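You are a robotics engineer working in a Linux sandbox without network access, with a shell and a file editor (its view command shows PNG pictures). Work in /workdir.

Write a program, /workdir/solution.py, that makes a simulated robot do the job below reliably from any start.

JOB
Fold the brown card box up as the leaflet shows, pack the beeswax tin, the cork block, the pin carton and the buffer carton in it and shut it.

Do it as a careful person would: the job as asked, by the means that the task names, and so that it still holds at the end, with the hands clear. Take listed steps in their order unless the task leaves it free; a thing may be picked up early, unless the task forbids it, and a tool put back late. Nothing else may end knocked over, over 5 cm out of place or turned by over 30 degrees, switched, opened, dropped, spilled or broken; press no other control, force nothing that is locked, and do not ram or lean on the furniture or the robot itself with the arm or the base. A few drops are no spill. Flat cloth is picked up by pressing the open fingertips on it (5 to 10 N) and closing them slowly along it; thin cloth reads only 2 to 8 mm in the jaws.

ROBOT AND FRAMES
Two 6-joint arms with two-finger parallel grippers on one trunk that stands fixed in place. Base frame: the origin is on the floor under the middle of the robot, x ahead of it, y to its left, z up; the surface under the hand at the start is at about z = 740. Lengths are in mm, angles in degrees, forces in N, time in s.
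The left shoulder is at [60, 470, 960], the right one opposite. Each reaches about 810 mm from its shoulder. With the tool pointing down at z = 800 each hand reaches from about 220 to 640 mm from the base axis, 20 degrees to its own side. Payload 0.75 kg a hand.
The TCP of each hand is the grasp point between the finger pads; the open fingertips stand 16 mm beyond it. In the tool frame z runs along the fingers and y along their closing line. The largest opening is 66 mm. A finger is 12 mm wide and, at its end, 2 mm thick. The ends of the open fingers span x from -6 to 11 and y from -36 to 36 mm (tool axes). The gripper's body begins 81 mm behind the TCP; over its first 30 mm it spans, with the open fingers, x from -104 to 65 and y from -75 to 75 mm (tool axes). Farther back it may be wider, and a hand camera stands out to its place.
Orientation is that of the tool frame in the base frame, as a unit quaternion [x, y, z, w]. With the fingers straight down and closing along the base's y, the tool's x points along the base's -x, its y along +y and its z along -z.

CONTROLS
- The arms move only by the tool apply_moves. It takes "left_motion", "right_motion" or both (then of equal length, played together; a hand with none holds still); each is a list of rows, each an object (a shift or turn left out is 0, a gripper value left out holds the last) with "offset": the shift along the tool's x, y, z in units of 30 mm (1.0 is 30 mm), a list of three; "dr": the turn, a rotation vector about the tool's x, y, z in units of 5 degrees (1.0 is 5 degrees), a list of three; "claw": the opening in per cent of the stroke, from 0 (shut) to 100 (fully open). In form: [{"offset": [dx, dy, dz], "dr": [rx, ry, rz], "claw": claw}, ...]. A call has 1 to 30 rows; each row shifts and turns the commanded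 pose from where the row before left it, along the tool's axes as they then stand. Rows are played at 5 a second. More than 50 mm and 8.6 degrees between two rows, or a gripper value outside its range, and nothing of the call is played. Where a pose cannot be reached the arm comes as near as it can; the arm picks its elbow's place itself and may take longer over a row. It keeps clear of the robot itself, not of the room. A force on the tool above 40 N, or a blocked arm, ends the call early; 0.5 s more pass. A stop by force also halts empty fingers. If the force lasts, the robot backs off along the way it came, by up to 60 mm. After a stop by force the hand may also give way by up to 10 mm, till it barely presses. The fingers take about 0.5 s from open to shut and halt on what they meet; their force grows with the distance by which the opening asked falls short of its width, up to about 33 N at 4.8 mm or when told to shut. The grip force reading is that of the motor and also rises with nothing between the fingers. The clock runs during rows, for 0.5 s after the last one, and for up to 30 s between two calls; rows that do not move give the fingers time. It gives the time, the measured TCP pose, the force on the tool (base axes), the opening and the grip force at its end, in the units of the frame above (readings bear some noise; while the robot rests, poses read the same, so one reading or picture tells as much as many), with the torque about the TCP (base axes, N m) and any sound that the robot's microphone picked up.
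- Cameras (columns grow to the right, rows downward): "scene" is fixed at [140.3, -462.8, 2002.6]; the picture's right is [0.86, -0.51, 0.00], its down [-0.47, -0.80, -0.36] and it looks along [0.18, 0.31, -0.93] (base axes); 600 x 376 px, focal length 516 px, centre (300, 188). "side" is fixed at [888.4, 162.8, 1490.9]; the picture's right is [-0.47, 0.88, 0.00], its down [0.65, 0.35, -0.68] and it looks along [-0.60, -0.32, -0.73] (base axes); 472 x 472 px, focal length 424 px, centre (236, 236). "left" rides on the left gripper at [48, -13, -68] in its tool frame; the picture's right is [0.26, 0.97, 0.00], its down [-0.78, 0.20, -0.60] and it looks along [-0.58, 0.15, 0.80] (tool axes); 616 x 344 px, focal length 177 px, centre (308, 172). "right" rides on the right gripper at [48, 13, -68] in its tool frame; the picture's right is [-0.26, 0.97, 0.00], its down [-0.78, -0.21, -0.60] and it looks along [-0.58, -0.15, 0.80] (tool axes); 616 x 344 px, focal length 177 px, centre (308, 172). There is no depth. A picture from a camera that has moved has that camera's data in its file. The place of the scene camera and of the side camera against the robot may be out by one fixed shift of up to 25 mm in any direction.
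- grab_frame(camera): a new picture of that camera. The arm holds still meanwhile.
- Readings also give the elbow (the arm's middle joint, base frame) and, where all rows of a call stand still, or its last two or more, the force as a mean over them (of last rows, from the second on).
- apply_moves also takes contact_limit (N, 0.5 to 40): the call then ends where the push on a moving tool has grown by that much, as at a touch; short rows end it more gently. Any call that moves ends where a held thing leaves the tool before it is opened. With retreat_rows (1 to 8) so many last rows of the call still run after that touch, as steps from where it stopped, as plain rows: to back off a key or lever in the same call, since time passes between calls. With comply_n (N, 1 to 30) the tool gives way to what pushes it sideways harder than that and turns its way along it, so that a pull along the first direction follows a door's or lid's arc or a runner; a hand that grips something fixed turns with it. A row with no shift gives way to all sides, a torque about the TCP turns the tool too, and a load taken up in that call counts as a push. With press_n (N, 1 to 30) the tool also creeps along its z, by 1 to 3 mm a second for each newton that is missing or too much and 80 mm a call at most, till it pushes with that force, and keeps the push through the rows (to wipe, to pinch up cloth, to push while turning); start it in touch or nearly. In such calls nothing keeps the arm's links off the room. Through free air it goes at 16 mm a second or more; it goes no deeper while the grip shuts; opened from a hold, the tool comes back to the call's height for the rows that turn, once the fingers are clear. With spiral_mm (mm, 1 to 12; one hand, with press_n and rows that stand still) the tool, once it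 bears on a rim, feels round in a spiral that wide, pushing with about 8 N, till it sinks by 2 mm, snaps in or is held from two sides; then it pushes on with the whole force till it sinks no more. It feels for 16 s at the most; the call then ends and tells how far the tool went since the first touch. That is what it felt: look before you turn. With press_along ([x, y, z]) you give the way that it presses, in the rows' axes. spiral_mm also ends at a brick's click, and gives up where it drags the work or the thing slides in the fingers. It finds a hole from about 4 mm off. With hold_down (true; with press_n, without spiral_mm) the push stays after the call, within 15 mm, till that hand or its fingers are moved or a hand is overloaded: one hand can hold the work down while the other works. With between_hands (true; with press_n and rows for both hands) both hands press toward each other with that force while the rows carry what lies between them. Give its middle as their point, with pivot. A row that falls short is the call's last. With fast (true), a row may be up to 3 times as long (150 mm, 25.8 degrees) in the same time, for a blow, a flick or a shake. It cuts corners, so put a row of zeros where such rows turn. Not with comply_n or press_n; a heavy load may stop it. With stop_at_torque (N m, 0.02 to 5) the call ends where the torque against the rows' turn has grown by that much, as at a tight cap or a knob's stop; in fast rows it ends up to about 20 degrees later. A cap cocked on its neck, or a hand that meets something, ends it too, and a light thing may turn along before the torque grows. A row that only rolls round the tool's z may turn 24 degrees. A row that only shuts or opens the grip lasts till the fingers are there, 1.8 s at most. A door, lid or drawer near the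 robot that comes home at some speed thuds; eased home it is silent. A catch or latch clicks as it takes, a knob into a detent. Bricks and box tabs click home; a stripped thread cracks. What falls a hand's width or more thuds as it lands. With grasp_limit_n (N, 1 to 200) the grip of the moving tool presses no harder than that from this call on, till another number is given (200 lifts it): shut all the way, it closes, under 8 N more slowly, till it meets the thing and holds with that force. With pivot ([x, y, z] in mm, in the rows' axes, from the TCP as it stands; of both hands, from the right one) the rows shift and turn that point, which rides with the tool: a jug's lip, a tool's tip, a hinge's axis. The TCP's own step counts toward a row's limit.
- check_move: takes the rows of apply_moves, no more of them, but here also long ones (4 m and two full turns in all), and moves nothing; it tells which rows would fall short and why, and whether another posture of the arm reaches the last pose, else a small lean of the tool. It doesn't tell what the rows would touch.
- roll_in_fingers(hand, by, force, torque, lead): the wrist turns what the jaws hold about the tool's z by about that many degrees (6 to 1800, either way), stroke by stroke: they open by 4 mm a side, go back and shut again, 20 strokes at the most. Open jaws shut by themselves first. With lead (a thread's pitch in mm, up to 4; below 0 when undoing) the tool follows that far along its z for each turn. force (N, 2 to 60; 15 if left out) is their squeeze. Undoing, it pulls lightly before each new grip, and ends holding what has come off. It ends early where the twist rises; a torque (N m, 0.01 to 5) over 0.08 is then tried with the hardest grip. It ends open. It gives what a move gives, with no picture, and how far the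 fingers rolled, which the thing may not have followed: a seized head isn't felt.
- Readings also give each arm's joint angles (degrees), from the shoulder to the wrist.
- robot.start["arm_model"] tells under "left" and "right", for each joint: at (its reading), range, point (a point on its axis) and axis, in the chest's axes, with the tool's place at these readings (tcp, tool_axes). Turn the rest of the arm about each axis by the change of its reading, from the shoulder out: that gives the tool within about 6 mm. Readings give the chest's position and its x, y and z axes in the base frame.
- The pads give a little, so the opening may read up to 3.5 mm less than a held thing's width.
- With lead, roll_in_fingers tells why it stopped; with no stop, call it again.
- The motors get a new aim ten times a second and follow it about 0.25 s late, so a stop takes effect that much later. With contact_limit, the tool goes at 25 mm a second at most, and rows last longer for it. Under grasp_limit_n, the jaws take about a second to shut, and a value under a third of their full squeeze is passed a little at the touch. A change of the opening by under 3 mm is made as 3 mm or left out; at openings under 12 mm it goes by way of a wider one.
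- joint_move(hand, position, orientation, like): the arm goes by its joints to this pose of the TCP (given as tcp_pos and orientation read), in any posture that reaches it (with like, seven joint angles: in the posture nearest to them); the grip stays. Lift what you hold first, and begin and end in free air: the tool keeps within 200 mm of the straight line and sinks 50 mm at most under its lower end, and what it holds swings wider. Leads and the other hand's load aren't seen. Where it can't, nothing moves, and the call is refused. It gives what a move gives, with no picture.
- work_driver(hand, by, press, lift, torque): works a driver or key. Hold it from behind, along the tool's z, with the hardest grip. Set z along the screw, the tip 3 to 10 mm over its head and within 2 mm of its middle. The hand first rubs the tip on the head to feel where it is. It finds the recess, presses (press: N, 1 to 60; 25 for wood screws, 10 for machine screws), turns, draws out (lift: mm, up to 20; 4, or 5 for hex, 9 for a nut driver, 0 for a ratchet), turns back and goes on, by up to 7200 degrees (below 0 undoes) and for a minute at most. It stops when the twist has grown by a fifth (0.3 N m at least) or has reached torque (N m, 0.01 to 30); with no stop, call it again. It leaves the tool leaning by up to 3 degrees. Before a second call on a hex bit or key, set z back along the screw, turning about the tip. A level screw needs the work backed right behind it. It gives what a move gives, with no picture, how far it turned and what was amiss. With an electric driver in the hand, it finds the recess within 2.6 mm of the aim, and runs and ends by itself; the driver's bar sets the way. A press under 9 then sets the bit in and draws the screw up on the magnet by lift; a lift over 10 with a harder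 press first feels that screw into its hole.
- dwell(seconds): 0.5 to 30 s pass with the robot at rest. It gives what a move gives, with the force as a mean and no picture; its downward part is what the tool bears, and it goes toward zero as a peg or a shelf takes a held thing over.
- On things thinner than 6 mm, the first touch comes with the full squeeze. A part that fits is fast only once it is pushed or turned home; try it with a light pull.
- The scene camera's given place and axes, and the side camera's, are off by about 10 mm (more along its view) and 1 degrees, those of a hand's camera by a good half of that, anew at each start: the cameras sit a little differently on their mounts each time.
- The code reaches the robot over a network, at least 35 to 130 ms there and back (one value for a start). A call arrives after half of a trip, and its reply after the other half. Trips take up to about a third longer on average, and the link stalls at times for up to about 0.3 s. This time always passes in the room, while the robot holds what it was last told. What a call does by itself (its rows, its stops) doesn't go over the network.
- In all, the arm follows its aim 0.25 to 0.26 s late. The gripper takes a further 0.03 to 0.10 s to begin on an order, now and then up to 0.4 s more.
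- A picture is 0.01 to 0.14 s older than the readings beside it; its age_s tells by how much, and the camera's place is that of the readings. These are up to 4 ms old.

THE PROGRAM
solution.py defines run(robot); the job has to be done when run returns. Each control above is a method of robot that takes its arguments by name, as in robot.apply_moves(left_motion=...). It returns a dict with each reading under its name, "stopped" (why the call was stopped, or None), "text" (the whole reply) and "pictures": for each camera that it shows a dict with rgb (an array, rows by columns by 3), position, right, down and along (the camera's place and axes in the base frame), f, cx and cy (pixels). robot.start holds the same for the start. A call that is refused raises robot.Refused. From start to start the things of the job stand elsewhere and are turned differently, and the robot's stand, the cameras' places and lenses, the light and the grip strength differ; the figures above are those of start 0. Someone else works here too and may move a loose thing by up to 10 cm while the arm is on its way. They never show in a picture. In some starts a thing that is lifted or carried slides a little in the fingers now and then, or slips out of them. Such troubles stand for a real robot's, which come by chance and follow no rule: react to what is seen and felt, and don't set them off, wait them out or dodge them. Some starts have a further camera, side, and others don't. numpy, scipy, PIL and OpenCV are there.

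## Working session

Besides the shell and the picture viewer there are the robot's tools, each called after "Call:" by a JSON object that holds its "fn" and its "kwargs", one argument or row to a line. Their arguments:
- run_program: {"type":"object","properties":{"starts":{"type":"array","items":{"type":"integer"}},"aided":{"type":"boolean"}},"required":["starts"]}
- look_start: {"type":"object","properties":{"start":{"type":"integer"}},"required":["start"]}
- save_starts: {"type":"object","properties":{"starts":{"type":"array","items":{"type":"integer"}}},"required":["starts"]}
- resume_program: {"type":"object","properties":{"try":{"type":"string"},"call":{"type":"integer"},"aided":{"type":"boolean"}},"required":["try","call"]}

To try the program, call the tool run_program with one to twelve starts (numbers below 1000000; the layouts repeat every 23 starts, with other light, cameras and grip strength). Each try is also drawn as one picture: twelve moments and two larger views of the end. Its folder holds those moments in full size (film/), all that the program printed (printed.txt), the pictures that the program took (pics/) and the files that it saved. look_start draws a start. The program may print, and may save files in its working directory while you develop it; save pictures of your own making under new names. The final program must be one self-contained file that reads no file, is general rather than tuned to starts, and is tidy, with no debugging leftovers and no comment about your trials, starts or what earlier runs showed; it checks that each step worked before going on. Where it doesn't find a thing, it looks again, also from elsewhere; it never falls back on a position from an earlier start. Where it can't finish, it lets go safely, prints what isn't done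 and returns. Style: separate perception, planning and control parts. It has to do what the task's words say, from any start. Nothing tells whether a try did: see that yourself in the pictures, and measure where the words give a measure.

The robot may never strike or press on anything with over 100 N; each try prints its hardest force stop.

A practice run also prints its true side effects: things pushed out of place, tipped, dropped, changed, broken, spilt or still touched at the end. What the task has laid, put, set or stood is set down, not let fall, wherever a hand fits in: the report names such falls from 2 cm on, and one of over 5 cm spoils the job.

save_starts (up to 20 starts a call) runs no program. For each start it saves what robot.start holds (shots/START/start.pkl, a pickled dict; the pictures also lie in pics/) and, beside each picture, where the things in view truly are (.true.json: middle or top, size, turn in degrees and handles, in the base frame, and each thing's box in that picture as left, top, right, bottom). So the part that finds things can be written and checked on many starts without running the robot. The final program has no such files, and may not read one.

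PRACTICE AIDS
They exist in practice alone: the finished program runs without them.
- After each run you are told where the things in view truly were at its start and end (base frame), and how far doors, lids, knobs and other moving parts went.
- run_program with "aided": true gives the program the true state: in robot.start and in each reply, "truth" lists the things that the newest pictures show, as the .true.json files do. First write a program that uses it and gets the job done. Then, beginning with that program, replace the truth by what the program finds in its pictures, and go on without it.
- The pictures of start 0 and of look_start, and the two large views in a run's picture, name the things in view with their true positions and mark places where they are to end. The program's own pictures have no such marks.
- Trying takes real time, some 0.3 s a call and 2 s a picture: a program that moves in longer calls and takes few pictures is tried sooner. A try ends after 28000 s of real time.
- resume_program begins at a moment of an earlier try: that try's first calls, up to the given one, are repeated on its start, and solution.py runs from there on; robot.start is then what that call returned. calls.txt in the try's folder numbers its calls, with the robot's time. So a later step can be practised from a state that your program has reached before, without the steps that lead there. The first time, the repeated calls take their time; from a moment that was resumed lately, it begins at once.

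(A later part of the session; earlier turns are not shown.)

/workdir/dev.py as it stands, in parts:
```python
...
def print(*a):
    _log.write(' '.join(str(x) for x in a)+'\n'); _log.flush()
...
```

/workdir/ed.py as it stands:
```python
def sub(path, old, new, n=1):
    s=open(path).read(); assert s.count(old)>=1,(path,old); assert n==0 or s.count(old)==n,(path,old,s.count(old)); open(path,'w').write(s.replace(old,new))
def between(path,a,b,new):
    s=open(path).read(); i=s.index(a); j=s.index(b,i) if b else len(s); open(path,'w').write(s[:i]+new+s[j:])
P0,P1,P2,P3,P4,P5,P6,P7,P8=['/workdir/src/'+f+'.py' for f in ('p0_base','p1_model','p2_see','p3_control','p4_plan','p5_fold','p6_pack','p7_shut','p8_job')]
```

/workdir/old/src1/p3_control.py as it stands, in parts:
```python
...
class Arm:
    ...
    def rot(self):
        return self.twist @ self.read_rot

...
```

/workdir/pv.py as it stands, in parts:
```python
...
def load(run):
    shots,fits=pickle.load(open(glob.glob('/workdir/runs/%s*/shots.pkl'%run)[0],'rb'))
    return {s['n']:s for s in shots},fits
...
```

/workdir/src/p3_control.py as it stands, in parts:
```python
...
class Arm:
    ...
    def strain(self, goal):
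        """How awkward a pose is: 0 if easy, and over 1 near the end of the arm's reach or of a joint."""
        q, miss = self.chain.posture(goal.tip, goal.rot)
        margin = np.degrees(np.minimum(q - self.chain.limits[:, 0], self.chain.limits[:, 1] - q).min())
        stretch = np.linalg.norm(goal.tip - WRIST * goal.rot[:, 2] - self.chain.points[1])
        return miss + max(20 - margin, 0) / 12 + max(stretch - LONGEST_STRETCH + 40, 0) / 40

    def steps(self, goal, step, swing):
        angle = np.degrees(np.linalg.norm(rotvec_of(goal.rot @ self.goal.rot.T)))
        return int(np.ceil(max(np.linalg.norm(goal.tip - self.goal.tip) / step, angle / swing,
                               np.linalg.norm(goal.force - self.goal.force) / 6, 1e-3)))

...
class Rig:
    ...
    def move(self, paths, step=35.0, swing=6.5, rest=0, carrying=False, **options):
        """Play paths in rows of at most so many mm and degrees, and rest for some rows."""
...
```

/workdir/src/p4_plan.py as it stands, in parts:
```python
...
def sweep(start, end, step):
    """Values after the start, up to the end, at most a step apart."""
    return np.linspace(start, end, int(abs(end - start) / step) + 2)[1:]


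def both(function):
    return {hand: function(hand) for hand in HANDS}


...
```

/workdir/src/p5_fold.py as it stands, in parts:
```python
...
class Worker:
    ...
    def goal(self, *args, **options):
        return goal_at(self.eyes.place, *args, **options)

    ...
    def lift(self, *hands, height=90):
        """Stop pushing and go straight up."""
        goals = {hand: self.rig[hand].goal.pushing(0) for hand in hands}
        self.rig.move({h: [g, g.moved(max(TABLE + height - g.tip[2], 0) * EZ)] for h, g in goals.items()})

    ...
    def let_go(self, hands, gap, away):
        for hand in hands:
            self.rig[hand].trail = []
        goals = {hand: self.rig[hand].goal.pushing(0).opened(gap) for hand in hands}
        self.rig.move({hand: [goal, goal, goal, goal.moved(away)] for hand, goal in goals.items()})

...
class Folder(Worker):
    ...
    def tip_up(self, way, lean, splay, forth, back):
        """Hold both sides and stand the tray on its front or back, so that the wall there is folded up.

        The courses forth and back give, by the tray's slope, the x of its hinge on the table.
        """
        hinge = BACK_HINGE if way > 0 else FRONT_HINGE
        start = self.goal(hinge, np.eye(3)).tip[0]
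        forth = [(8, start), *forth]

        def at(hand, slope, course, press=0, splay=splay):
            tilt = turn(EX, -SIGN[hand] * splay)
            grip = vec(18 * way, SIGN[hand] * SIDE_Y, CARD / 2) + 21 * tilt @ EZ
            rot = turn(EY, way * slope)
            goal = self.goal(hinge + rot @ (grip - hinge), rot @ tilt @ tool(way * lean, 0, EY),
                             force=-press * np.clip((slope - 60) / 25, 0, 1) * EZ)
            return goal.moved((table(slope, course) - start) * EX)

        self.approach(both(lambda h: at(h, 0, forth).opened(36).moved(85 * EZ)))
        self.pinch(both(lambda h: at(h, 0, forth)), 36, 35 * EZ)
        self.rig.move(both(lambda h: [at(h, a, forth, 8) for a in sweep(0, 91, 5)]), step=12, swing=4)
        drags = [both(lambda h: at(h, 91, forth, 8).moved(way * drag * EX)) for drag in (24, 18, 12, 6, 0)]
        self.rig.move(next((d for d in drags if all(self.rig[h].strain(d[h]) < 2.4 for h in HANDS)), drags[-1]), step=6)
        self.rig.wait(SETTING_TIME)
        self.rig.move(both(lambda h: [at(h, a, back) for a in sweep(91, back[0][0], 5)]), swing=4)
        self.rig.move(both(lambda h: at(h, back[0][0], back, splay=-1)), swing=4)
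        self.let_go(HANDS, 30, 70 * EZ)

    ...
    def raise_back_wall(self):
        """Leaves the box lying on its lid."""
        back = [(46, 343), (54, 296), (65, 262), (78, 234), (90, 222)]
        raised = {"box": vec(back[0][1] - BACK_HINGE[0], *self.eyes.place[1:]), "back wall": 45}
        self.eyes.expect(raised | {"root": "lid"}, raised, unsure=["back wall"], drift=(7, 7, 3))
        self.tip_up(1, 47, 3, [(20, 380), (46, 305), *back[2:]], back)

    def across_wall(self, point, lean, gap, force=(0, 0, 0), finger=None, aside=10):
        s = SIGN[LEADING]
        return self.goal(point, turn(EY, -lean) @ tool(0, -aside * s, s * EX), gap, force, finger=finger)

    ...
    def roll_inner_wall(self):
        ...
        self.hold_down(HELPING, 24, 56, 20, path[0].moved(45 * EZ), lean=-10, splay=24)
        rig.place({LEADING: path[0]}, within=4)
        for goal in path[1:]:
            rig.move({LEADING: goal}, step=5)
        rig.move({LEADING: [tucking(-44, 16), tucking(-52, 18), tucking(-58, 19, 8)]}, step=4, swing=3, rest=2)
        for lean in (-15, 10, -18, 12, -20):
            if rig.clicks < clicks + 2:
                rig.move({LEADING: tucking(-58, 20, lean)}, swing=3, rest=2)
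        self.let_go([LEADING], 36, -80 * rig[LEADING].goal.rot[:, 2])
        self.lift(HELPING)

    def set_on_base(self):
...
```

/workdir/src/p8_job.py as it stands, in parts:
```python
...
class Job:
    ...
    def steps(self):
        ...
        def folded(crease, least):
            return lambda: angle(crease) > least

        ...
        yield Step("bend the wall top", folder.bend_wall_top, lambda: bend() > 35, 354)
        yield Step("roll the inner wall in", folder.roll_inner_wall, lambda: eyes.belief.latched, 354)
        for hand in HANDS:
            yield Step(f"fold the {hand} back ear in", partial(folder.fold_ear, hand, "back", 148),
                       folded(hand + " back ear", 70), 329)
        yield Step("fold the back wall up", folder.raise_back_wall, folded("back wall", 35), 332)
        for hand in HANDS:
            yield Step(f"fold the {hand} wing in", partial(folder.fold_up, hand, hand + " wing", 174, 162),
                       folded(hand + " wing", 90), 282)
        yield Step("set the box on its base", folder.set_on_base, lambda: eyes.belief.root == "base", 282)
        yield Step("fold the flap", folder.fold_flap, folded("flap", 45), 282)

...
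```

```bash
cd /workdir && cat > /tmp/e.py <<'E'
from ed import *
sub(P5,"""        self.rig.move(both(lambda h: at(h, back[0][0], back, splay=-1)), swing=4)
""","""        self.rig.move(both(lambda h: self.rig[h].first_easy([at(h, back[0][0], back, splay=s) for s in sweep(-3, splay, 2)])), swing=4)
""")
sub(P5,"back = [(46, 343), (54, 296),","back = [(46, 316), (54, 290),")
sub(P8,"""folded(hand + " wing", 90), 282)""","""folded(hand + " wing", 90), 255)""")
sub(P5,"""        self.let_go([LEADING], 36, -80 * rig[LEADING].goal.rot[:, 2])
        self.lift(HELPING)
""","""        self.let_go([LEADING], 36, -50 * rig[LEADING].goal.rot[:, 2])
        rig.move({LEADING: self.across_wall((-58, SIGN[LEADING] * 70, 110), 0, 36, aside=20)})
        self.lift(HELPING)
""")
sub(P3,"""    def steps(self, goal, step, swing):""","""    def first_easy(self, goals):
        \"\"\"The first of some goals that is within safe reach, or else the last.\"\"\"
        return next((goal for goal in goals if self.strain(goal) < 2.4), goals[-1])

    def steps(self, goal, step, swing):""")
E
python3 /tmp/e.py 2>&1 || (cp /tmp/e.py e_.py; python3 e_.py); rm -f e_.py
(FROM=6 python3 dry.py 585 "[(340,-108,-3)]" 4 > /tmp/a.txt 2>&1 &  FROM=6 python3 dry.py 585 "[(340,15,3)]" 4 > /tmp/b.txt 2>&1; wait); cat /tmp/a.txt /tmp/b.txt
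```

```text
(340, -108, -3)
   6 fold the front wall up ell=589@65<219 liml1=5@65<219 jump=15@213 plat=10@215
   7 bend the wall top ell=588@33 liml1=4@33 hands=6@257
   8 roll the inner wall in hands=2@65
   11 fold the back wall up ell=588@215 plat=11@55<52 liml1=3@215
   12 fold the left wing in ell=591@155<166 liml1=6@155<166
   13 fold the right wing in ell=588@33 liml1=3@161<166
   14 set the box on its base ell=600@33<122 liml1=1@33<122
   15 fold the flap jump=20@341
(340, 15, 3)
   6 fold the front wall up plat=9@215
   7 bend the wall top hands=6@257
   8 roll the inner wall in hands=2@65
   11 fold the back wall up plat=12@55<52
```

```bash
cd /workdir && python3 - <<'E'
from ed import *
sub(P5,"""        self.let_go([LEADING], 36, -50 * rig[LEADING].goal.rot[:, 2])
        rig.move({LEADING: self.across_wall((-58, SIGN[LEADING] * 70, 110), 0, 36, aside=20)})
        self.lift(HELPING)
""","""        self.let_go([LEADING], 40, 8 * EZ)
        rig.move({LEADING: self.across_wall((-58, SIGN[LEADING] * 40, 45), 0, 40)})
        self.lift(LEADING, HELPING, height=110)
""")
E
./R ""
```

```text
(no output)
```

Call:
{"fn": "run_program", "kwargs": {
  "starts": [4,11,8,22],
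  "aided": true
}}

```text
start 4: the program ran to its end; ended at 958 s after 324 calls; force stops 0; side effects: none; picture: runs/079_start4/film.png
truly, at the start (base frame, mm): brown card box middle [364.0, -168.0, 741.0], turned -88.0 degrees; beeswax tin middle [420.0, 192.0, 758.0], turned -60.0 degrees; brown card box inside top [365.0, -168.0, 743.0], turned -88.0 degrees; cork block middle [348.0, 151.0, 758.0], turned -52.0 degrees; pin carton middle [507.0, -416.0, 758.0], turned 18.0 degrees; buffer carton middle [539.0, -493.0, 758.0], turned 29.0 degrees; brown card box left side middle [359.0, -40.0, 741.0], turned to 0.0 degrees (shut 90.0, open 0.0); brown card box left front ear middle [273.0, -44.0, 741.0], turned to -0.0 degrees (shut 90.0, open 0.0); brown card box left back ear middle [441.0, -37.0, 741.0], turned to 0.0 degrees (shut 90.0, open 0.0); finish goods board middle [379.0, 168.0, 744.0], turned -60.0 degrees; brown card box left lid wing middle [523.0, -44.0, 741.0], turned to 0.0 degrees (shut 90.0, open 0.0); brown card box front wall middle [280.0, -172.0, 741.0], turned to -0.0 degrees (shut 90.0, open 0.0); brown card box back wall middle [447.0, -165.0, 741.0], turned to -0.0 degrees (shut 90.0, open 0.0); brown card box wall top middle [256.0, -172.0, 741.0], turned to -0.0 degrees (shut 90.0, open 0.0); brown card box inner wall middle [231.0, -173.0, 741.0], turned to -0.0 degrees (shut 90.0, open 0.0); brown card box right side middle [369.0, -296.0, 741.0], turned to 0.0 degrees (shut 90.0, open 0.0)
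truly, at the end (base frame, mm): brown card box middle [278.0, -105.0, 741.0], turned -94.0 degrees; beeswax tin middle [420.0, 192.0, 758.0], turned -60.0 degrees; brown card box inside top [280.0, -105.0, 743.0], turned -94.0 degrees; cork block middle [348.0, 151.0, 758.0], turned -52.0 degrees; pin carton middle [507.0, -416.0, 758.0], turned 18.0 degrees; buffer carton middle [539.0, -493.0, 758.0], turned 29.0 degrees; brown card box right lid wing middle [405.0, -212.0, 816.0], turned to 103.4 degrees (shut 90.0, open 0.0); brown card box left lid wing middle [418.0, -12.0, 816.0], turned to 90.9 degrees (shut 90.0, open 0.0); brown card box right back ear middle [332.0, -191.0, 763.0], turned to 87.0 degrees (shut 90.0, open 0.0); brown card box right side middle [271.0, -211.0, 763.0], turned to 90.5 degrees (shut 90.0, open 0.0); brown card box left side middle [285.0, 1.0, 763.0], turned to 90.4 degrees (shut 90.0, open 0.0); brown card box left back ear middle [342.0, -27.0, 763.0], turned to 87.4 degrees (shut 90.0, open 0.0); brown card box lid flap middle [460.0, -117.0, 853.0], turned to 64.1 degrees (shut 90.0, open 0.0); brown card box left front ear middle [225.0, -22.0, 763.0], turned to 89.6 degrees (shut 90.0, open 0.0); brown card box right front ear middle [215.0, -180.0, 763.0], turned to 89.6 degrees (shut 90.0, open 0.0); brown card box lid middle [419.0, -114.0, 802.0], turned to 0.4 degrees (shut 90.0, open 0.0)
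truly, parts that move: brown card box left side turns from 90 (shut) to 0 (open) degrees: 0 at the start, 0 to 149.8 on the way, 90.4 at the end; brown card box left front ear turns from 90 (shut) to 0 (open) degrees: -0 at the start, -42.1 to 145.7 on the way, 89.6 at the end; brown card box left back ear turns from 90 (shut) to 0 (open) degrees: 0 at the start, -42.1 to 146.2 on the way, 87.4 at the end; brown card box left lid wing turns from 90 (shut) to 0 (open) degrees: 0 at the start, 0 to 172 on the way, 90.9 at the end; brown card box front wall turns from 90 (shut) to 0 (open) degrees: -0 at the start, -0 to 90.7 on the way, 89.4 at the end; brown card box back wall turns from 90 (shut) to 0 (open) degrees: -0 at the start, -0.2 to 91.7 on the way, 37.1 at the end; brown card box wall top turns from 90 (shut) to 0 (open) degrees: -0 at the start, -0 to 98.2 on the way, 80.9 at the end; brown card box inner wall turns from 90 (shut) to 0 (open) degrees: -0 at the start, -0 to 110.4 on the way, 98.1 at the end

start 11: the program ran to its end; ended at 967 s after 308 calls; force stops 0; side effects: none; picture: runs/079_start11/film.png
truly, at the start (base frame, mm): brown card box middle [370.0, 13.0, 741.0], turned -67.0 degrees; beeswax tin middle [566.0, 365.0, 758.0], turned -45.0 degrees; brown card box inside top [372.0, 13.0, 743.0], turned -67.0 degrees; cork block middle [507.0, 307.0, 758.0], turned -37.0 degrees; pin carton middle [487.0, -202.0, 758.0], turned 35.0 degrees; buffer carton middle [540.0, -266.0, 758.0], turned 46.0 degrees; brown card box right side middle [420.0, -105.0, 741.0], turned to 0.0 degrees (shut 90.0, open 0.0); brown card box right front ear middle [342.0, -138.0, 741.0], turned to -0.0 degrees (shut 90.0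, open 0.0); brown card box left back ear middle [396.0, 163.0, 741.0], turned to 0.0 degrees (shut 90.0, open 0.0); brown card box right back ear middle [496.0, -72.0, 741.0], turned to 0.0 degrees (shut 90.0, open 0.0); brown card box left side middle [320.0, 131.0, 741.0], turned to 0.0 degrees (shut 90.0, open 0.0); brown card box left lid wing middle [475.0, 185.0, 741.0], turned to 0.0 degrees (shut 90.0, open 0.0); spare goods board middle [518.0, -239.0, 744.0], turned 40.0 degrees; brown card box front wall middle [294.0, -20.0, 741.0], turned to -0.0 degrees (shut 90.0, open 0.0); brown card box wall top middle [271.0, -30.0, 741.0], turned to -0.0 degrees (shut 90.0, open 0.0); brown card box inner wall middle [248.0, -39.0, 741.0], turned to -0.0 degrees (shut 90.0, open 0.0)
truly, at the end (base frame, mm): brown card box middle [281.0, 10.0, 741.0], turned -89.0 degrees; beeswax tin middle [566.0, 365.0, 758.0], turned -45.0 degrees; brown card box inside top [283.0, 10.0, 743.0], turned -89.0 degrees; cork block middle [507.0, 307.0, 758.0], turned -37.0 degrees; pin carton middle [487.0, -202.0, 758.0], turned 35.0 degrees; buffer carton middle [540.0, -266.0, 758.0], turned 46.0 degrees; brown card box left lid wing middle [412.0, 115.0, 816.0], turned to 86.1 degrees (shut 90.0, open 0.0); brown card box right lid wing middle [416.0, -87.0, 816.0], turned to 101.3 degrees (shut 90.0, open 0.0); brown card box left side middle [279.0, 115.0, 763.0], turned to 91.6 degrees (shut 90.0, open 0.0); brown card box right side middle [283.0, -97.0, 763.0], turned to 89.0 degrees (shut 90.0, open 0.0); brown card box left back ear middle [338.0, 92.0, 762.0], turned to 88.3 degrees (shut 90.0, open 0.0); brown card box right back ear middle [342.0, -72.0, 763.0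], turned to 86.6 degrees (shut 90.0, open 0.0); brown card box left front ear middle [221.0, 87.0, 762.0], turned to 89.6 degrees (shut 90.0, open 0.0); brown card box lid flap middle [462.0, 13.0, 854.0], turned to 64.9 degrees (shut 90.0, open 0.0); brown card box lid middle [421.0, 12.0, 802.0], turned to 0.1 degrees (shut 90.0, open 0.0); brown card box wall top middle [222.0, 8.0, 785.0], turned to 79.7 degrees (shut 90.0, open 0.0)
truly, parts that move: brown card box right side turns from 90 (shut) to 0 (open) degrees: 0 at the start, 0 to 146.5 on the way, 89 at the end; brown card box right front ear turns from 90 (shut) to 0 (open) degrees: -0 at the start, -27.9 to 145.9 on the way, 89.5 at the end; brown card box left back ear turns from 90 (shut) to 0 (open) degrees: 0 at the start, -29 to 148.1 on the way, 88.3 at the end; brown card box right back ear turns from 90 (shut) to 0 (open) degrees: 0 at the start, -27.9 to 146.7 on the way, 86.6 at the end; brown card box left side turns from 90 (shut) to 0 (open) degrees: 0 at the start, 0 to 146.8 on the way, 91.6 at the end; brown card box left lid wing turns from 90 (shut) to 0 (open) degrees: 0 at the start, 0 to 168.4 on the way, 86.1 at the end; brown card box front wall turns from 90 (shut) to 0 (open) degrees: -0 at the start, -0 to 90.7 on the way, 89.4 at the end; brown card box wall top turns from 90 (shut) to 0 (open) degrees: -0 at the start, -0 to 98.1 on the way, 79.7 at the end

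start 8: the program ran to its end; ended at 947 s after 311 calls; force stops 0; side effects: none; picture: runs/079_start8/film.png
truly, at the start (base frame, mm): brown card box middle [290.0, 7.0, 741.0], turned -103.0 degrees; beeswax tin middle [427.0, 248.0, 758.0], turned -124.0 degrees; brown card box inside top [292.0, 6.0, 743.0], turned -103.0 degrees; cork block middle [358.0, 295.0, 758.0], turned -116.0 degrees; pin carton middle [461.0, -275.0, 758.0], turned -110.0 degrees; buffer carton middle [381.0, -253.0, 758.0], turned -99.0 degrees; brown card box right lid wing middle [423.0, -145.0, 741.0], turned to 0.0 degrees (shut 90.0, open 0.0); brown card box right back ear middle [341.0, -137.0, 741.0], turned to 0.0 degrees (shut 90.0, open 0.0); spare goods board middle [415.0, -263.0, 744.0], turned -105.0 degrees; brown card box right side middle [261.0, -118.0, 741.0], turned to 0.0 degrees (shut 90.0, open 0.0); brown card box lid middle [447.0, -30.0, 741.0], turned to -0.0 degrees (shut 90.0, open 0.0); brown card box back wall middle [371.0, -12.0, 741.0], turned to -0.0 degrees (shut 90.0, open 0.0); brown card box left back ear middle [400.0, 112.0, 741.0], turned to 0.0 degrees (shut 90.0, open 0.0); brown card box left side middle [319.0, 132.0, 741.0], turned to 0.0 degrees (shut 90.0, open 0.0); finish goods board middle [387.0, 275.0, 744.0], turned -124.0 degrees; brown card box lid flap middle [519.0, -47.0, 741.0], turned to 0.0 degrees (shut 90.0, open 0.0)
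truly, at the end (base frame, mm): brown card box middle [272.0, -28.0, 741.0], turned -96.0 degrees; beeswax tin middle [427.0, 248.0, 758.0], turned -124.0 degrees; brown card box inside top [273.0, -28.0, 743.0], turned -96.0 degrees; cork block middle [358.0, 295.0, 758.0], turned -116.0 degrees; pin carton middle [462.0, -275.0, 758.0], turned -110.0 degrees; buffer carton middle [381.0, -254.0, 758.0], turned -99.0 degrees; brown card box right lid wing middle [393.0, -139.0, 817.0], turned to 103.4 degrees (shut 90.0, open 0.0); brown card box left lid wing middle [413.0, 61.0, 818.0], turned to 88.8 degrees (shut 90.0, open 0.0); brown card box right back ear middle [322.0, -115.0, 763.0], turned to 87.5 degrees (shut 90.0, open 0.0); brown card box left side middle [282.0, 78.0, 763.0], turned to 90.0 degrees (shut 90.0, open 0.0); brown card box right side middle [261.0, -133.0, 763.0], turned to 90.3 degrees (shut 90.0, open 0.0); brown card box left back ear middle [339.0, 48.0, 763.0], turned to 87.3 degrees (shut 90.0, open 0.0); brown card box lid flap middle [450.0, -46.0, 856.0], turned to 64.3 degrees (shut 90.0, open 0.0); brown card box lid middle [410.0, -42.0, 804.0], turned to 0.5 degrees (shut 90.0, open 0.0); brown card box left front ear middle [222.0, 57.0, 763.0], turned to 89.6 degrees (shut 90.0, open 0.0); brown card box right front ear middle [205.0, -100.0, 763.0], turned to 89.6 degrees (shut 90.0, open 0.0)
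truly, parts that move: brown card box right lid wing turns from 90 (shut) to 0 (open) degrees: 0 at the start, 0 to 172 on the way, 103.4 at the end; brown card box right back ear turns from 90 (shut) to 0 (open) degrees: 0 at the start, -36.7 to 147 on the way, 87.5 at the end; brown card box right side turns from 90 (shut) to 0 (open) degrees: 0 at the start, 0 to 148.4 on the way, 90.3 at the end; brown card box lid turns from 90 (shut) to 0 (open) degrees: -0 at the start, -0.5 to 7.3 on the way, 0.5 at the end; brown card box back wall turns from 90 (shut) to 0 (open) degrees: -0 at the start, -0.2 to 91.8 on the way, 38.2 at the end; brown card box left back ear turns from 90 (shut) to 0 (open) degrees: 0 at the start, -38.7 to 146.3 on the way, 87.3 at the end; brown card box left side turns from 90 (shut) to 0 (open) degrees: 0 at the start, 0 to 148.9 on the way, 90 at the end; brown card box lid flap turns from 90 (shut) to 0 (open) degrees: 0 at the start, 0 to 108.9 on the way, 64.3 at the end

start 22: the program ran to its end; ended at 951 s after 313 calls; force stops 0; side effects: none; picture: runs/079_start22/film.png
truly, at the start (base frame, mm): brown card box middle [354.0, 11.0, 741.0], turned -119.0 degrees; beeswax tin middle [325.0, 327.0, 758.0], turned 152.0 degrees; brown card box inside top [355.0, 10.0, 743.0], turned -119.0 degrees; cork block middle [364.0, 400.0, 758.0], turned 160.0 degrees; pin carton middle [386.0, -266.0, 758.0], turned -96.0 degrees; buffer carton middle [303.0, -265.0, 758.0], turned -85.0 degrees; brown card box right side middle [291.0, -101.0, 741.0], turned to 0.0 degrees (shut 90.0, open 0.0); brown card box right front ear middle [217.0, -59.0, 741.0], turned to -0.0 degrees (shut 90.0, open 0.0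); brown card box right back ear middle [363.0, -141.0, 741.0], turned to 0.0 degrees (shut 90.0, open 0.0); brown card box front wall middle [281.0, 51.0, 741.0], turned to -0.0 degrees (shut 90.0, open 0.0); brown card box wall top middle [259.0, 64.0, 741.0], turned to -0.0 degrees (shut 90.0, open 0.0); brown card box inner wall middle [238.0, 76.0, 741.0], turned to -0.0 degrees (shut 90.0, open 0.0); brown card box back wall middle [426.0, -30.0, 741.0], turned to -0.0 degrees (shut 90.0, open 0.0); brown card box right lid wing middle [439.0, -172.0, 741.0], turned to 0.0 degrees (shut 90.0, open 0.0); brown card box left front ear middle [342.0, 164.0, 741.0], turned to -0.0 degrees (shut 90.0, open 0.0); spare goods board middle [338.0, -265.0, 744.0], turned -91.0 degrees
truly, at the end (base frame, mm): brown card box middle [278.0, -30.0, 741.0], turned -91.0 degrees; beeswax tin middle [325.0, 327.0, 758.0], turned 152.0 degrees; brown card box inside top [280.0, -30.0, 743.0], turned -91.0 degrees; cork block middle [364.0, 400.0, 758.0], turned 160.0 degrees; pin carton middle [386.0, -266.0, 758.0], turned -96.0 degrees; buffer carton middle [303.0, -265.0, 758.0], turned -85.0 degrees; brown card box right lid wing middle [408.0, -131.0, 817.0], turned to 102.3 degrees (shut 90.0, open 0.0); brown card box left lid wing middle [412.0, 69.0, 818.0], turned to 92.0 degrees (shut 90.0, open 0.0); brown card box left side middle [281.0, 77.0, 763.0], turned to 90.5 degrees (shut 90.0, open 0.0); brown card box right side middle [276.0, -136.0, 763.0], turned to 89.9 degrees (shut 90.0, open 0.0); brown card box right back ear middle [336.0, -113.0, 763.0], turned to 87.1 degrees (shut 90.0, open 0.0); brown card box left back ear middle [339.0, 51.0, 763.0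], turned to 87.6 degrees (shut 90.0, open 0.0); brown card box left front ear middle [222.0, 51.0, 763.0], turned to 89.6 degrees (shut 90.0, open 0.0); spare goods board middle [338.0, -265.0, 744.0], turned -91.0 degrees; brown card box lid flap middle [458.0, -33.0, 856.0], turned to 64.6 degrees (shut 90.0, open 0.0); brown card box lid middle [418.0, -33.0, 804.0], turned to 0.6 degrees (shut 90.0, open 0.0)
truly, parts that move: brown card box right side turns from 90 (shut) to 0 (open) degrees: 0 at the start, 0 to 148.2 on the way, 89.9 at the end; brown card box right front ear turns from 90 (shut) to 0 (open) degrees: -0 at the start, -35.6 to 146.8 on the way, 89.6 at the end; brown card box right back ear turns from 90 (shut) to 0 (open) degrees: 0 at the start, -35.5 to 145.7 on the way, 87.1 at the end; brown card box front wall turns from 90 (shut) to 0 (open) degrees: -0 at the start, -0 to 90.7 on the way, 89.4 at the end; brown card box wall top turns from 90 (shut) to 0 (open) degrees: -0 at the start, -0 to 98.1 on the way, 79.9 at the end; brown card box inner wall turns from 90 (shut) to 0 (open) degrees: -0 at the start, -0 to 118.9 on the way, 99 at the end; brown card box back wall turns from 90 (shut) to 0 (open) degrees: -0 at the start, -0.2 to 91.7 on the way, 38.2 at the end; brown card box right lid wing turns from 90 (shut) to 0 (open) degrees: 0 at the start, 0 to 170.3 on the way, 102.3 at the end
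```

```bash
cd /workdir && ./S 079 "^==\|PRINT\|REFUSED" 80 | paste -sd' ' | sed 's/#####/\n#####/g; s/real=[0-9]*//g; s/fold the //g; s/== //g'; ./LL 079_start8 12 16
```

```text
##### 079_start11 0 find the blank @ 0 t=0   1 calibrate @ 7 t=20  (340,10,2) 2 left side up @ 36 t=65   3 right side up @ 57 t=133   4 left front ear in @ 77 t=201   5 right front ear in @ 93 t=264   6 front wall up @ 109 t=325   7 bend the wall top @ 136 t=411   8 roll the inner wall in @ 152 t=480   9 left back ear in @ 175 t=524   10 right back ear in @ 201 t=600   11 back wall up @ 217 t=661   12 left wing in @ 233 t=728   13 right wing in @ 253 t=799   14 set the box on its base @ 273 t=870   15 flap @ 292 t=903   DONE @ 308 
##### 079_start22 0 find the blank @ 0 t=0   1 calibrate @ 8 t=21  (340,-30,0) 2 left side up @ 37 t=67   3 right side up @ 57 t=132   4 left front ear in @ 77 t=198   5 right front ear in @ 103 t=274   6 front wall up @ 120 t=338   7 bend the wall top @ 137 t=407   8 roll the inner wall in @ 153 t=474   9 left back ear in @ 176 t=516   10 right back ear in @ 202 t=591   11 back wall up @ 220 t=653   12 left wing in @ 237 t=719   13 right wing in @ 258 t=791   14 set the box on its base @ 278 t=857   15 flap @ 297 t=889   DONE @ 313 
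##### 079_start4 0 find the blank @ 0 t=0   1 calibrate @ 9 t=23  (340,-105,-2) 2 left side up @ 28 t=53   3 right side up @ 59 t=137   4 left front ear in @ 80 t=204   5 right front ear in @ 97 t=268   6 front wall up @ 114 t=331   7 bend the wall top @ 141 t=415   8 roll the inner wall in @ 159 t=478   9 left back ear in @ 184 t=523   10 right back ear in @ 210 t=597   11 back wall up @ 228 t=660   12 left wing in @ 245 t=726   13 right wing in @ 266 t=796   14 set the box on its base @ 287 t=862   15 flap @ 306 t=894   DONE @ 324 
##### 079_start8 0 find the blank @ 0 t=0   1 calibrate @ 8 t=21  (334,-20,-2) 2 left side up @ 27 t=50   3 right side up @ 57 t=131   4 left front ear in @ 77 t=201   5 right front ear in @ 94 t=264   6 front wall up @ 110 t=326   7 bend the wall top @ 127 t=395   8 roll the inner wall in @ 143 t=461   9 left back ear in @ 166 t=504   10 right back ear in @ 202 t=593   11 back wall up @ 218 t=653   12 left wing in @ 235 t=720   13 right wing in @ 256 t=788   14 set the box on its base @ 276 t=854   15 flap @ 295 t=886   DONE @ 311
== 12 fold the left wing in @ 235 t=720 real=516 
#240 hold_down:46 R(173.9,-46.1,2.7) e(-0.1,-1.1,-0.3) P(-3,-3,-16)  |  
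#241 scoop:146 R(171.6,-54.3,3.3) e(-2.4,-0.3,0.3) P(-2,-6,-4)  | box=253,-32,-2/t46 
#242 scoop:147 L(174.1,103.3,19.5) e(0.1,-1.2,1.8) P(4,-3,-2)  |  
#243 scoop:148 L(173.6,104.7,6.6) e(-0.4,0.2,0.9) P(0,0,-9)  |  
#244 scoop:151 L(175.6,103.2,6.7) e(1.6,-1.3,1.0) P(3,-16,-3) R(175.1,-47.7,2.7) e(1.1,-3.7,-0.3) P(0,9,-20)  | box=256,-25,-2/t45 BW=45 
#245 scoop:155 L(175.2,102.7,13.4) e(-0.3,1.8,-6.7) P(2,-17,4)  | LW=11 
#246 scoop:155 L(175.8,101.8,16.5) e(0.2,5.8,-12.1) P(2,-18,3)  | LW=18 
#247 scoop:155 L(176.1,98.5,23.3) e(0.5,6.6,-9.7) P(8,-23,-7)  | LW=30 
#248 scoop:161 L(175.8,124.1,36.0) e(1.8,0.8,0.5) P(-4,4,2) R(174.9,-47.7,3.0) e(0.9,-2.7,0.0) P(-4,-4,-15)  | LW=9 
#249 fold_up:168 L(176.8,104.7,17.9) e(2.8,5.3,-2.2) P(3,-5,-2)  |  
#250 fold_up:169 L(171.1,47.8,24.9) e(-2.9,-1.4,-2.6) P(2,-2,-4)  | LW=169 
#251 fold_up:170  | box=256,-26,-2/t45 LW=172 
#252 fold_up:171 L(174.3,83.8,41.0) e(0.3,0.1,-0.9) P(-5,4,2)  | LW=104 
#253 lift:33 L(174.3,83.9,90.0) e(0.3,0.2,0.0) P(0,1,2) R(174.1,-45.6,91.4) e(0.1,-0.6,1.4) P(0,0,3)  |  
  FIT 97 0.62 263 lid (256,-23,-2) off(0.5,2.7,-0.0) LS=90(-0) RS=90(+0) LFE=89(-0) RFE=90(-0) LBE=86(-0) RBE=88(+1) FW=89(-0) WT=80(-1) IW=100(+1) BW=44(-0) LW=103(-0) 
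== 13 fold the right wing in @ 256 t=788 real=561 
#261 hold_down:46 L(173.7,44.3,3.4) e(-0.3,-0.7,0.4) P(-6,6,-16)  |  
#262 scoop:146 L(170.5,54.4,3.5) e(-3.5,0.4,0.5) P(-3,6,-4)  | box=253,-18,-2/t44 
#263 scoop:147 R(174.2,-105.4,17.8) e(0.2,-0.9,0.1) P(3,3,-2)  | box=254,-18,-2/t44 
#264 scoop:148 R(174.3,-104.3,6.3) e(0.3,0.2,0.6) P(2,5,-9)  | box=254,-17,-2/t44 
#265 scoop:151 L(174.8,46.3,3.0) e(0.8,2.3,-0.0) P(-3,-7,-19) R(174.9,-103.0,6.0) e(0.9,1.5,0.3) P(4,16,-0)  | box=257,-26,-2/t44 
#266 scoop:155 R(175.3,-102.0,12.6) e(0.5,-1.4,-7.5) P(3,17,4)  | RW=12 
#267 scoop:155 R(175.8,-94.8,28.5) e(1.0,1.0,-0.1) P(6,20,-7)  | RW=41 
#268 scoop:161 L(174.6,46.8,3.2) e(0.6,1.8,0.2) P(-8,7,-12) R(175.3,-122.3,35.0) e(1.3,1.0,-0.5) P(-3,-3,2)  | RW=37 
#269 fold_up:168 R(173.3,-99.3,18.6) e(-0.7,0.1,-1.6) P(2,2,-1)  |  
#270 fold_up:169 R(170.7,-46.9,25.5) e(-3.3,2.3,-1.9) P(0,1,-5)  | box=256,-23,-3/t44 RW=167 
#271 fold_up:170  | box=256,-24,-2/t44 RW=172 
#272 fold_up:171 R(173.3,-81.2,40.8) e(-0.7,2.5,-1.1) P(-4,-2,2)  | RW=104 
#273 lift:33 L(173.6,45.8,92.0) e(-0.4,0.8,2.0) P(0,1,2) R(172.0,-82.0,89.5) e(-2.0,1.7,-0.5) P(0,0,3)  |  
  FIT 98 0.62 272 lid (256,-21,-2) off(0.4,2.7,-0.0) LS=90(-0) RS=90(-0) LFE=90(-0) RFE=90(-0) LBE=86(-0) RBE=89(+2) FW=89(-0) WT=80(-1) IW=100(+1) BW=44(+1) LW=103(-1) R
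== 14 set the box on its base @ 276 t=854 real=604 
#280 slide:119 L(151.2,59.7,17.5) e(1.2,-0.3,0.5) P(0,0,-2) R(150.0,-59.0,16.6) e(-0.0,1.0,-0.4) P(-1,-1,-1)  |  
#281 slide:120 L(148.5,62.2,2.9) e(-1.5,2.2,-0.1) P(2,-3,-11) R(147.7,-62.4,2.5) e(-2.3,-2.4,-0.5) P(1,4,-9)  |  
#282 slide:121 L(174.0,62.7,3.3) e(-1.7,-0.9,0.3) P(7,-3,-8) R(177.8,-57.6,2.8) e(1.0,-1.1,-0.2) P(7,5,-8)  | box=278,-24,-2/t43 BW=43 
#283 lift:33 L(175.3,61.3,91.2) e(-0.4,-2.3,1.2) P(-1,0,1) R(176.1,-57.2,89.9) e(-0.7,-0.7,-0.1) P(0,0,2)  |  
  FIT 102 0.62 281 lid (279,-21,-2) off(1.0,2.4,-0.0) LS=90(-0) RS=90(-0) LFE=90(-0) RFE=90(-0) LBE=86(-0) RBE=89(+2) FW=89(-0) WT=80(-1) IW=100(+1) BW=43(+0) LW=103(-1) 
#290 set_on_ba:311 R(24.8,-30.3,53.7) e(0.4,-0.3,1.0) P(0,-1,-2)  |  
#291 set_on_ba:312 R(-0.2,-30.7,1.9) e(0.3,-0.7,-1.1) P(-2,-1,-8)  | box=276,-23,-2 
#292 lift:33 R(-4.1,-29.6,90.8) e(-3.6,0.4,0.8) P(0,0,2)  |  
  FIT 98 0.61 277 base (278,-21,-2) off(1.7,2.0,-0.4) LS=89(-1) RS=90(-0) LFE=89(-0) RFE=90(-0) LBE=88(+2) RBE=88(+1) FW=89(-0) WT=79(-1) IW=99(+1) BW=42(+0) LW=103(-1) R
== 15 fold the flap @ 295 t=886 real=622 
#300 hold_down:46 L(-20.2,57.0,2.7) e(-2.2,2.0,-0.3) P(0,1,-17)  | box=277,-24,-2 
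#301 fold_flap:336 R(187.3,-50.0,100.6) e(-0.2,-0.7,0.3) P(0,-1,-1)  |  
#302 fold_flap:337 R(95.5,-61.9,159.8) e(13.0,-11.9,-6.7) P(-8,-1,4)  | box=268,-27,-7 BW=57 LID=7 FLAP=9 
#303 take_hold:55 R(118.6,-56.6,155.9) e(6.4,-6.6,-1.6) P(1,4,-0) w2.6  | box=262,-29,-10 
#304 fold_flap:339 R(161.5,-45.6,105.6) e(-8.4,4.4,-5.2) P(3,-1,1) w1.9  | box=270,-26,-6 BW=36 LID=2 FLAP=107 
#305 fold_flap:340  | box=270,-27,-6 FLAP=109 
#306 fold_flap:341 R(170.2,-45.2,115.6) e(-4.2,4.8,1.3) P(1,0,-1) w1.9  | box=271,-26,-6 BW=38 FLAP=69 
#307 let_go:65 R(155.6,-50.4,172.6) e(-0.8,-0.4,1.1) P(0,0,2) w30.0  | box=271,-27,-6 FLAP=64 
#308 lift:33 L(-19.4,52.7,88.5) e(-1.4,-2.3,-1.5) P(-1,0,3)  | box=272,-28,-6 LID=0 
#309 hover:107 L(38.4,142.0,176.3) e(1.7,0.4,1.3) P(0,0,3) R(46.1,-138.1,176.5) e(-1.6,0.1,1.5) P(-3,-3,0)  | LW=89 
  FIT 100 0.63 270 base (273,-26,-6) off(0.9,2.4,0.3) LS=89(-1) RS=90(-0) LFE=89(-0) RFE=89(-0) LBE=89(+2) RBE=88(+0) FW=89(-0) WT=79(-1) IW=99(+1) BW=39(+1) FLAP=65(+0) 
== DONE @ 311
```

View /workdir/runs/079_start8/film.png

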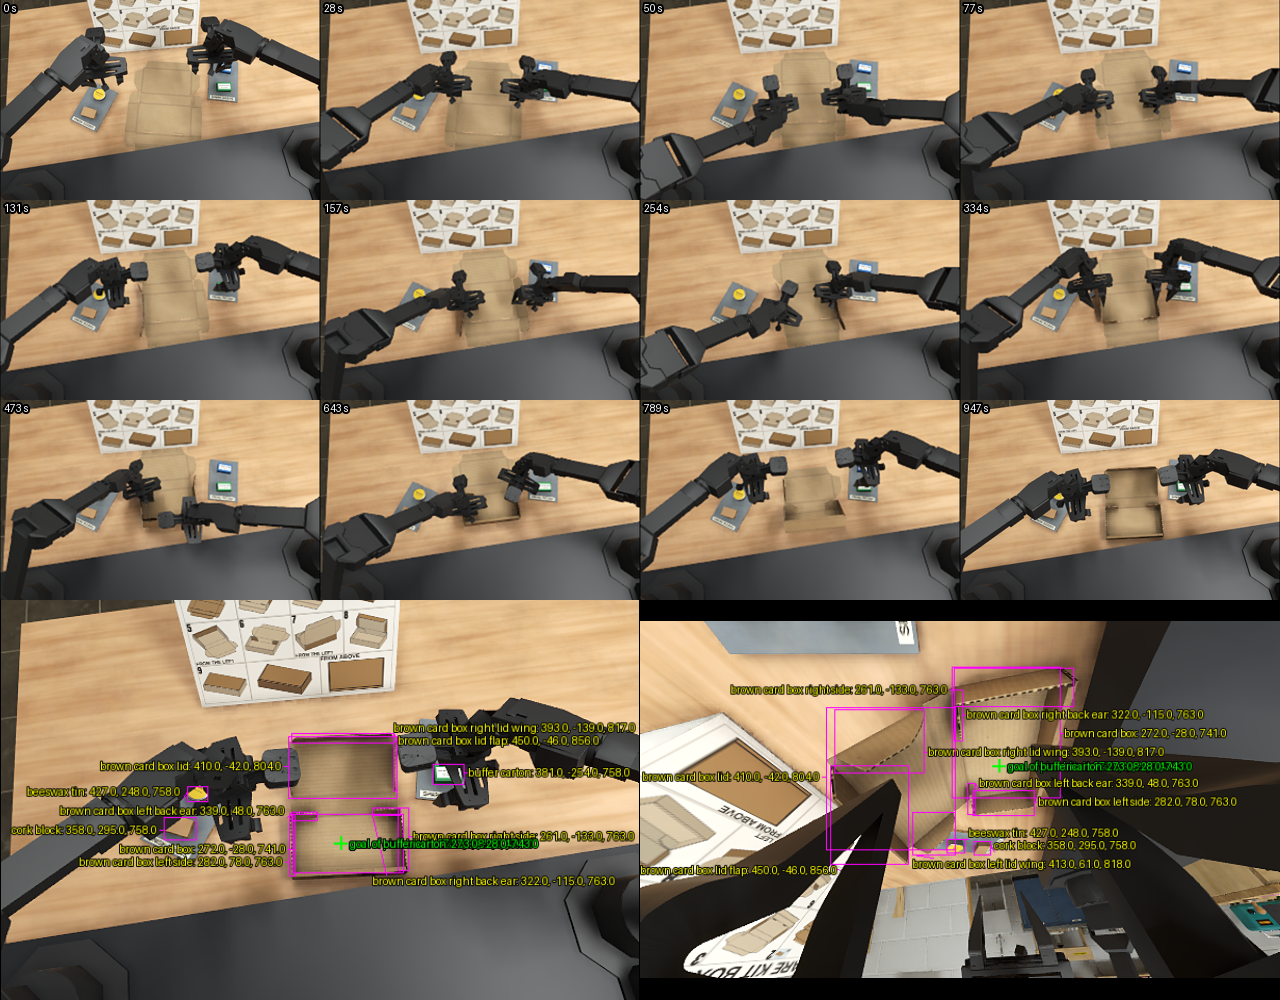

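```bash
cd /workdir && ls runs/067*/ | head -20; cut -c1-200 runs/067*/log.txt | grep -v " pic " | tail -32; python3 - <<'E'
import json,glob,numpy as np
for s in range(23):
    f=glob.glob('/workdir/shots/%d/**/*.true.json'%s,recursive=True); T={}
    for x in f:
        d=json.load(open(x)); d=d if isinstance(d,list) else d.get('things',d)
        for t in d: T[t['name']]=t
    print(s,' '.join('%s(%d,%d,%d)'%(k[:3],*T[k]['centre'][:2],T[k]['yaw']) for k in('beeswax tin','cork block','pin carton','buffer carton','brown card box') if k in T))
print([ (k,v.get('size')) for k,v in T.items() if 'brown' not in k])
E
```

```text
calls.txt
film
film.png
log.txt
pics
pics.pkl
printed.txt
rec.pkl
snap.pkl
solution.py
text.txt
box=334,-74,741/y7/t0 LS=88 RS=89 LFE=90 RFE=90 LBE=90 RBE=90 FW=89 WT=80 IW=99 BW=91 LID=66 FLAP=62 LW=100 RW=93
#290 prs L(4,11,78) e(-3.5,-0.7,3.3) P(1,-2,-1)  left joints allow a turn about the tool's z of: [180.0, -160.0] |  
#291  L(7,12,75) e(-0.9,0.2,-0.1) P(2,-4,-2)  left joints allow a turn about the tool's z of: [180.0, -160.0] |  
#292 prs L(8,13,65) e(-0.1,1.0,-1.7) P(0,-1,-0)  left joints allow a turn about the tool's z of: [180.0, -160.0] | LID=67 
#293 unhook R(-68,-34,111) e(-1.3,1.3,-0.3) P(-2,-3,3)  right joints allow a turn about the tool's z of: [40.0, -310.0] | LS=89 LID=65 
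#294 wall R(-89,-6,54) e(-1.4,0.0,0.5) P(-0,0,-1)  right joints allow a turn about the tool's z of: [100.0, -240.0] |  
#297 bend L(9,12,65) e(1.3,0.0,-1.5) P(1,-3,-3)  R(-75,-4,53) e(-1.4,1.2,-1.1) P(4,3,-0)  left joints allow a turn about the tool's z of: [180.0, -160.0] right joints allow a turn about the tool's z o
#298 bend L(12,12,67) e(4.2,0.2,-0.3) P(-2,-1,-7)  R(-66,-5,51) e(-2.8,0.8,-2.7) P(6,4,2)  left joints allow a turn about the tool's z of: [180.0, -160.0] right joints allow a turn about the tool's z 
#299 bend L(12,13,68) e(4.0,0.6,1.0) P(-1,-1,-4)  R(-54,-5,53) e(1.2,1.0,-1.1) P(4,1,-1)  left joints allow a turn about the tool's z of: [180.0, -160.0] right joints allow a turn about the tool's z o
#301 in L(9,13,62) e(2.5,0.9,-1.2) P(-2,1,-4)  left joints allow a turn about the tool's z of: [180.0, -160.0] | RBE=90 BW=90 LID=68 FLAP=105 
#302 in L(6,13,55) e(3.2,2.1,-3.2) P(-2,1,-9)  left joints allow a turn about the tool's z of: [180.0, -160.0] | box=336,-73,741/y8/t0 LID=75 FLAP=100 
#304 ease L(8,13,57) e(3.4,1.1,-1.2) P(-0,1,2)  R(-85,-3,60) e(1.6,1.4,1.4) P(-2,-3,1)  left joints allow a turn about the tool's z of: [180.0, -160.0] right joints allow a turn about the tool's z of:
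#305 press L(5,13,41) e(1.8,2.9,-6.5) P(-0,-3,-15)  left joints allow a turn about the tool's z of: [180.0, -160.0] | box=334,-72,741/y9/t0 LS=90 RS=90 RBE=91 BW=88 LID=95 FLAP=85 
#307 up L(4,7,65) e(0.2,-2.8,7.7) P(-3,5,3)  left joints allow a turn about the tool's z of: [180.0, -160.0] | RBE=90 BW=87 LID=96 
#308   |  
#309   |  
0 bee(407,185,-88) cor(324,183,-80) pin(322,-381,95) buf(404,-366,106) bro(328,-99,-83)
1 bee(462,240,-47) cor(402,183,-39) pin(453,-425,-134) buf(388,-373,-123) bro(257,-84,-115)
2 bee(581,278,-77) cor(500,260,-69) pin(426,-344,138) buf(477,-278,149) bro(389,21,-96)
3 bee(427,209,106) cor(507,232,114) pin(391,-324,23) buf(430,-397,34) bro(317,-69,-106)
4 bee(420,192,-60) cor(348,151,-52) pin(507,-416,18) buf(539,-493,29) bro(364,-168,-88)
5 bee(409,264,-3) cor(404,181,5) pin(439,-376,-120) buf(364,-340,-109) bro(261,-46,-99)
6 bee(417,142,-144) cor(368,209,-136) pin(347,-349,-49) buf(290,-409,-38) bro(269,-83,-101)
7 bee(453,238,-112) cor(376,269,-104) pin(330,-309,-7) buf(327,-392,4) bro(319,-68,-92)
8 bee(427,248,-124) cor(358,295,-116) pin(461,-275,-110) buf(381,-253,-99) bro(290,7,-103)
9 bee(430,264,15) cor(452,184,23) pin(533,-396,-109) buf(452,-377,-98) bro(337,-117,-81)
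10 bee(388,239,116) cor(462,276,124) pin(439,-334,-77) buf(360,-359,-66) bro(280,-70,-64)
11 bee(566,365,-45) cor(507,307,-37) pin(487,-202,35) buf(540,-266,46) bro(370,13,-67)
12 bee(404,274,63) cor(478,236,71) pin(390,-289,-49) buf(332,-349,-38) bro(367,-39,-112)
13 bee(459,142,-103) cor(378,161,-95) pin(290,-377,73) buf(371,-395,84) bro(313,-140,-60)
14 bee(354,260,2) cor(356,177,10) pin(450,-346,-77) buf(371,-372,-66) bro(322,-123,-82)
15 bee(442,199,-84) cor(359,190,-76) pin(425,-366,-58) buf(359,-416,-47) bro(314,-58,-70)
16 bee(403,248,16) cor(426,169,24) pin(374,-415,172) buf(378,-332,-177) bro(361,-98,-70)
17 bee(379,270,-130) cor(316,324,-122) pin(509,-264,-19) buf(489,-344,-8) bro(394,-70,-71)
18 bee(325,183,134) cor(385,240,142) pin(312,-390,54) buf(384,-433,65) bro(319,-54,-85)
19 bee(466,332,50) cor(530,278,58) pin(435,-262,54) buf(507,-305,65) bro(401,5,-92)
20 bee(394,274,144) cor(443,341,152) pin(351,-255,-44) buf(299,-320,-33) bro(342,4,-64)
21 bee(384,229,-87) cor(301,225,-79) pin(313,-396,-172) buf(295,-315,-161) bro(281,-66,-70)
22 bee(325,327,152) cor(364,400,160) pin(386,-266,-96) buf(303,-265,-85) bro(354,11,-119)
[('beeswax tin', [51.0, 51.0, 18.0]), ('cork block', [56.0, 36.0, 18.0]), ('pin carton', [56.0, 36.0, 18.0]), ('buffer carton', [56.0, 36.0, 18.0]), ('spare goods board', [120.0, 180.0, 9.0])]
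```

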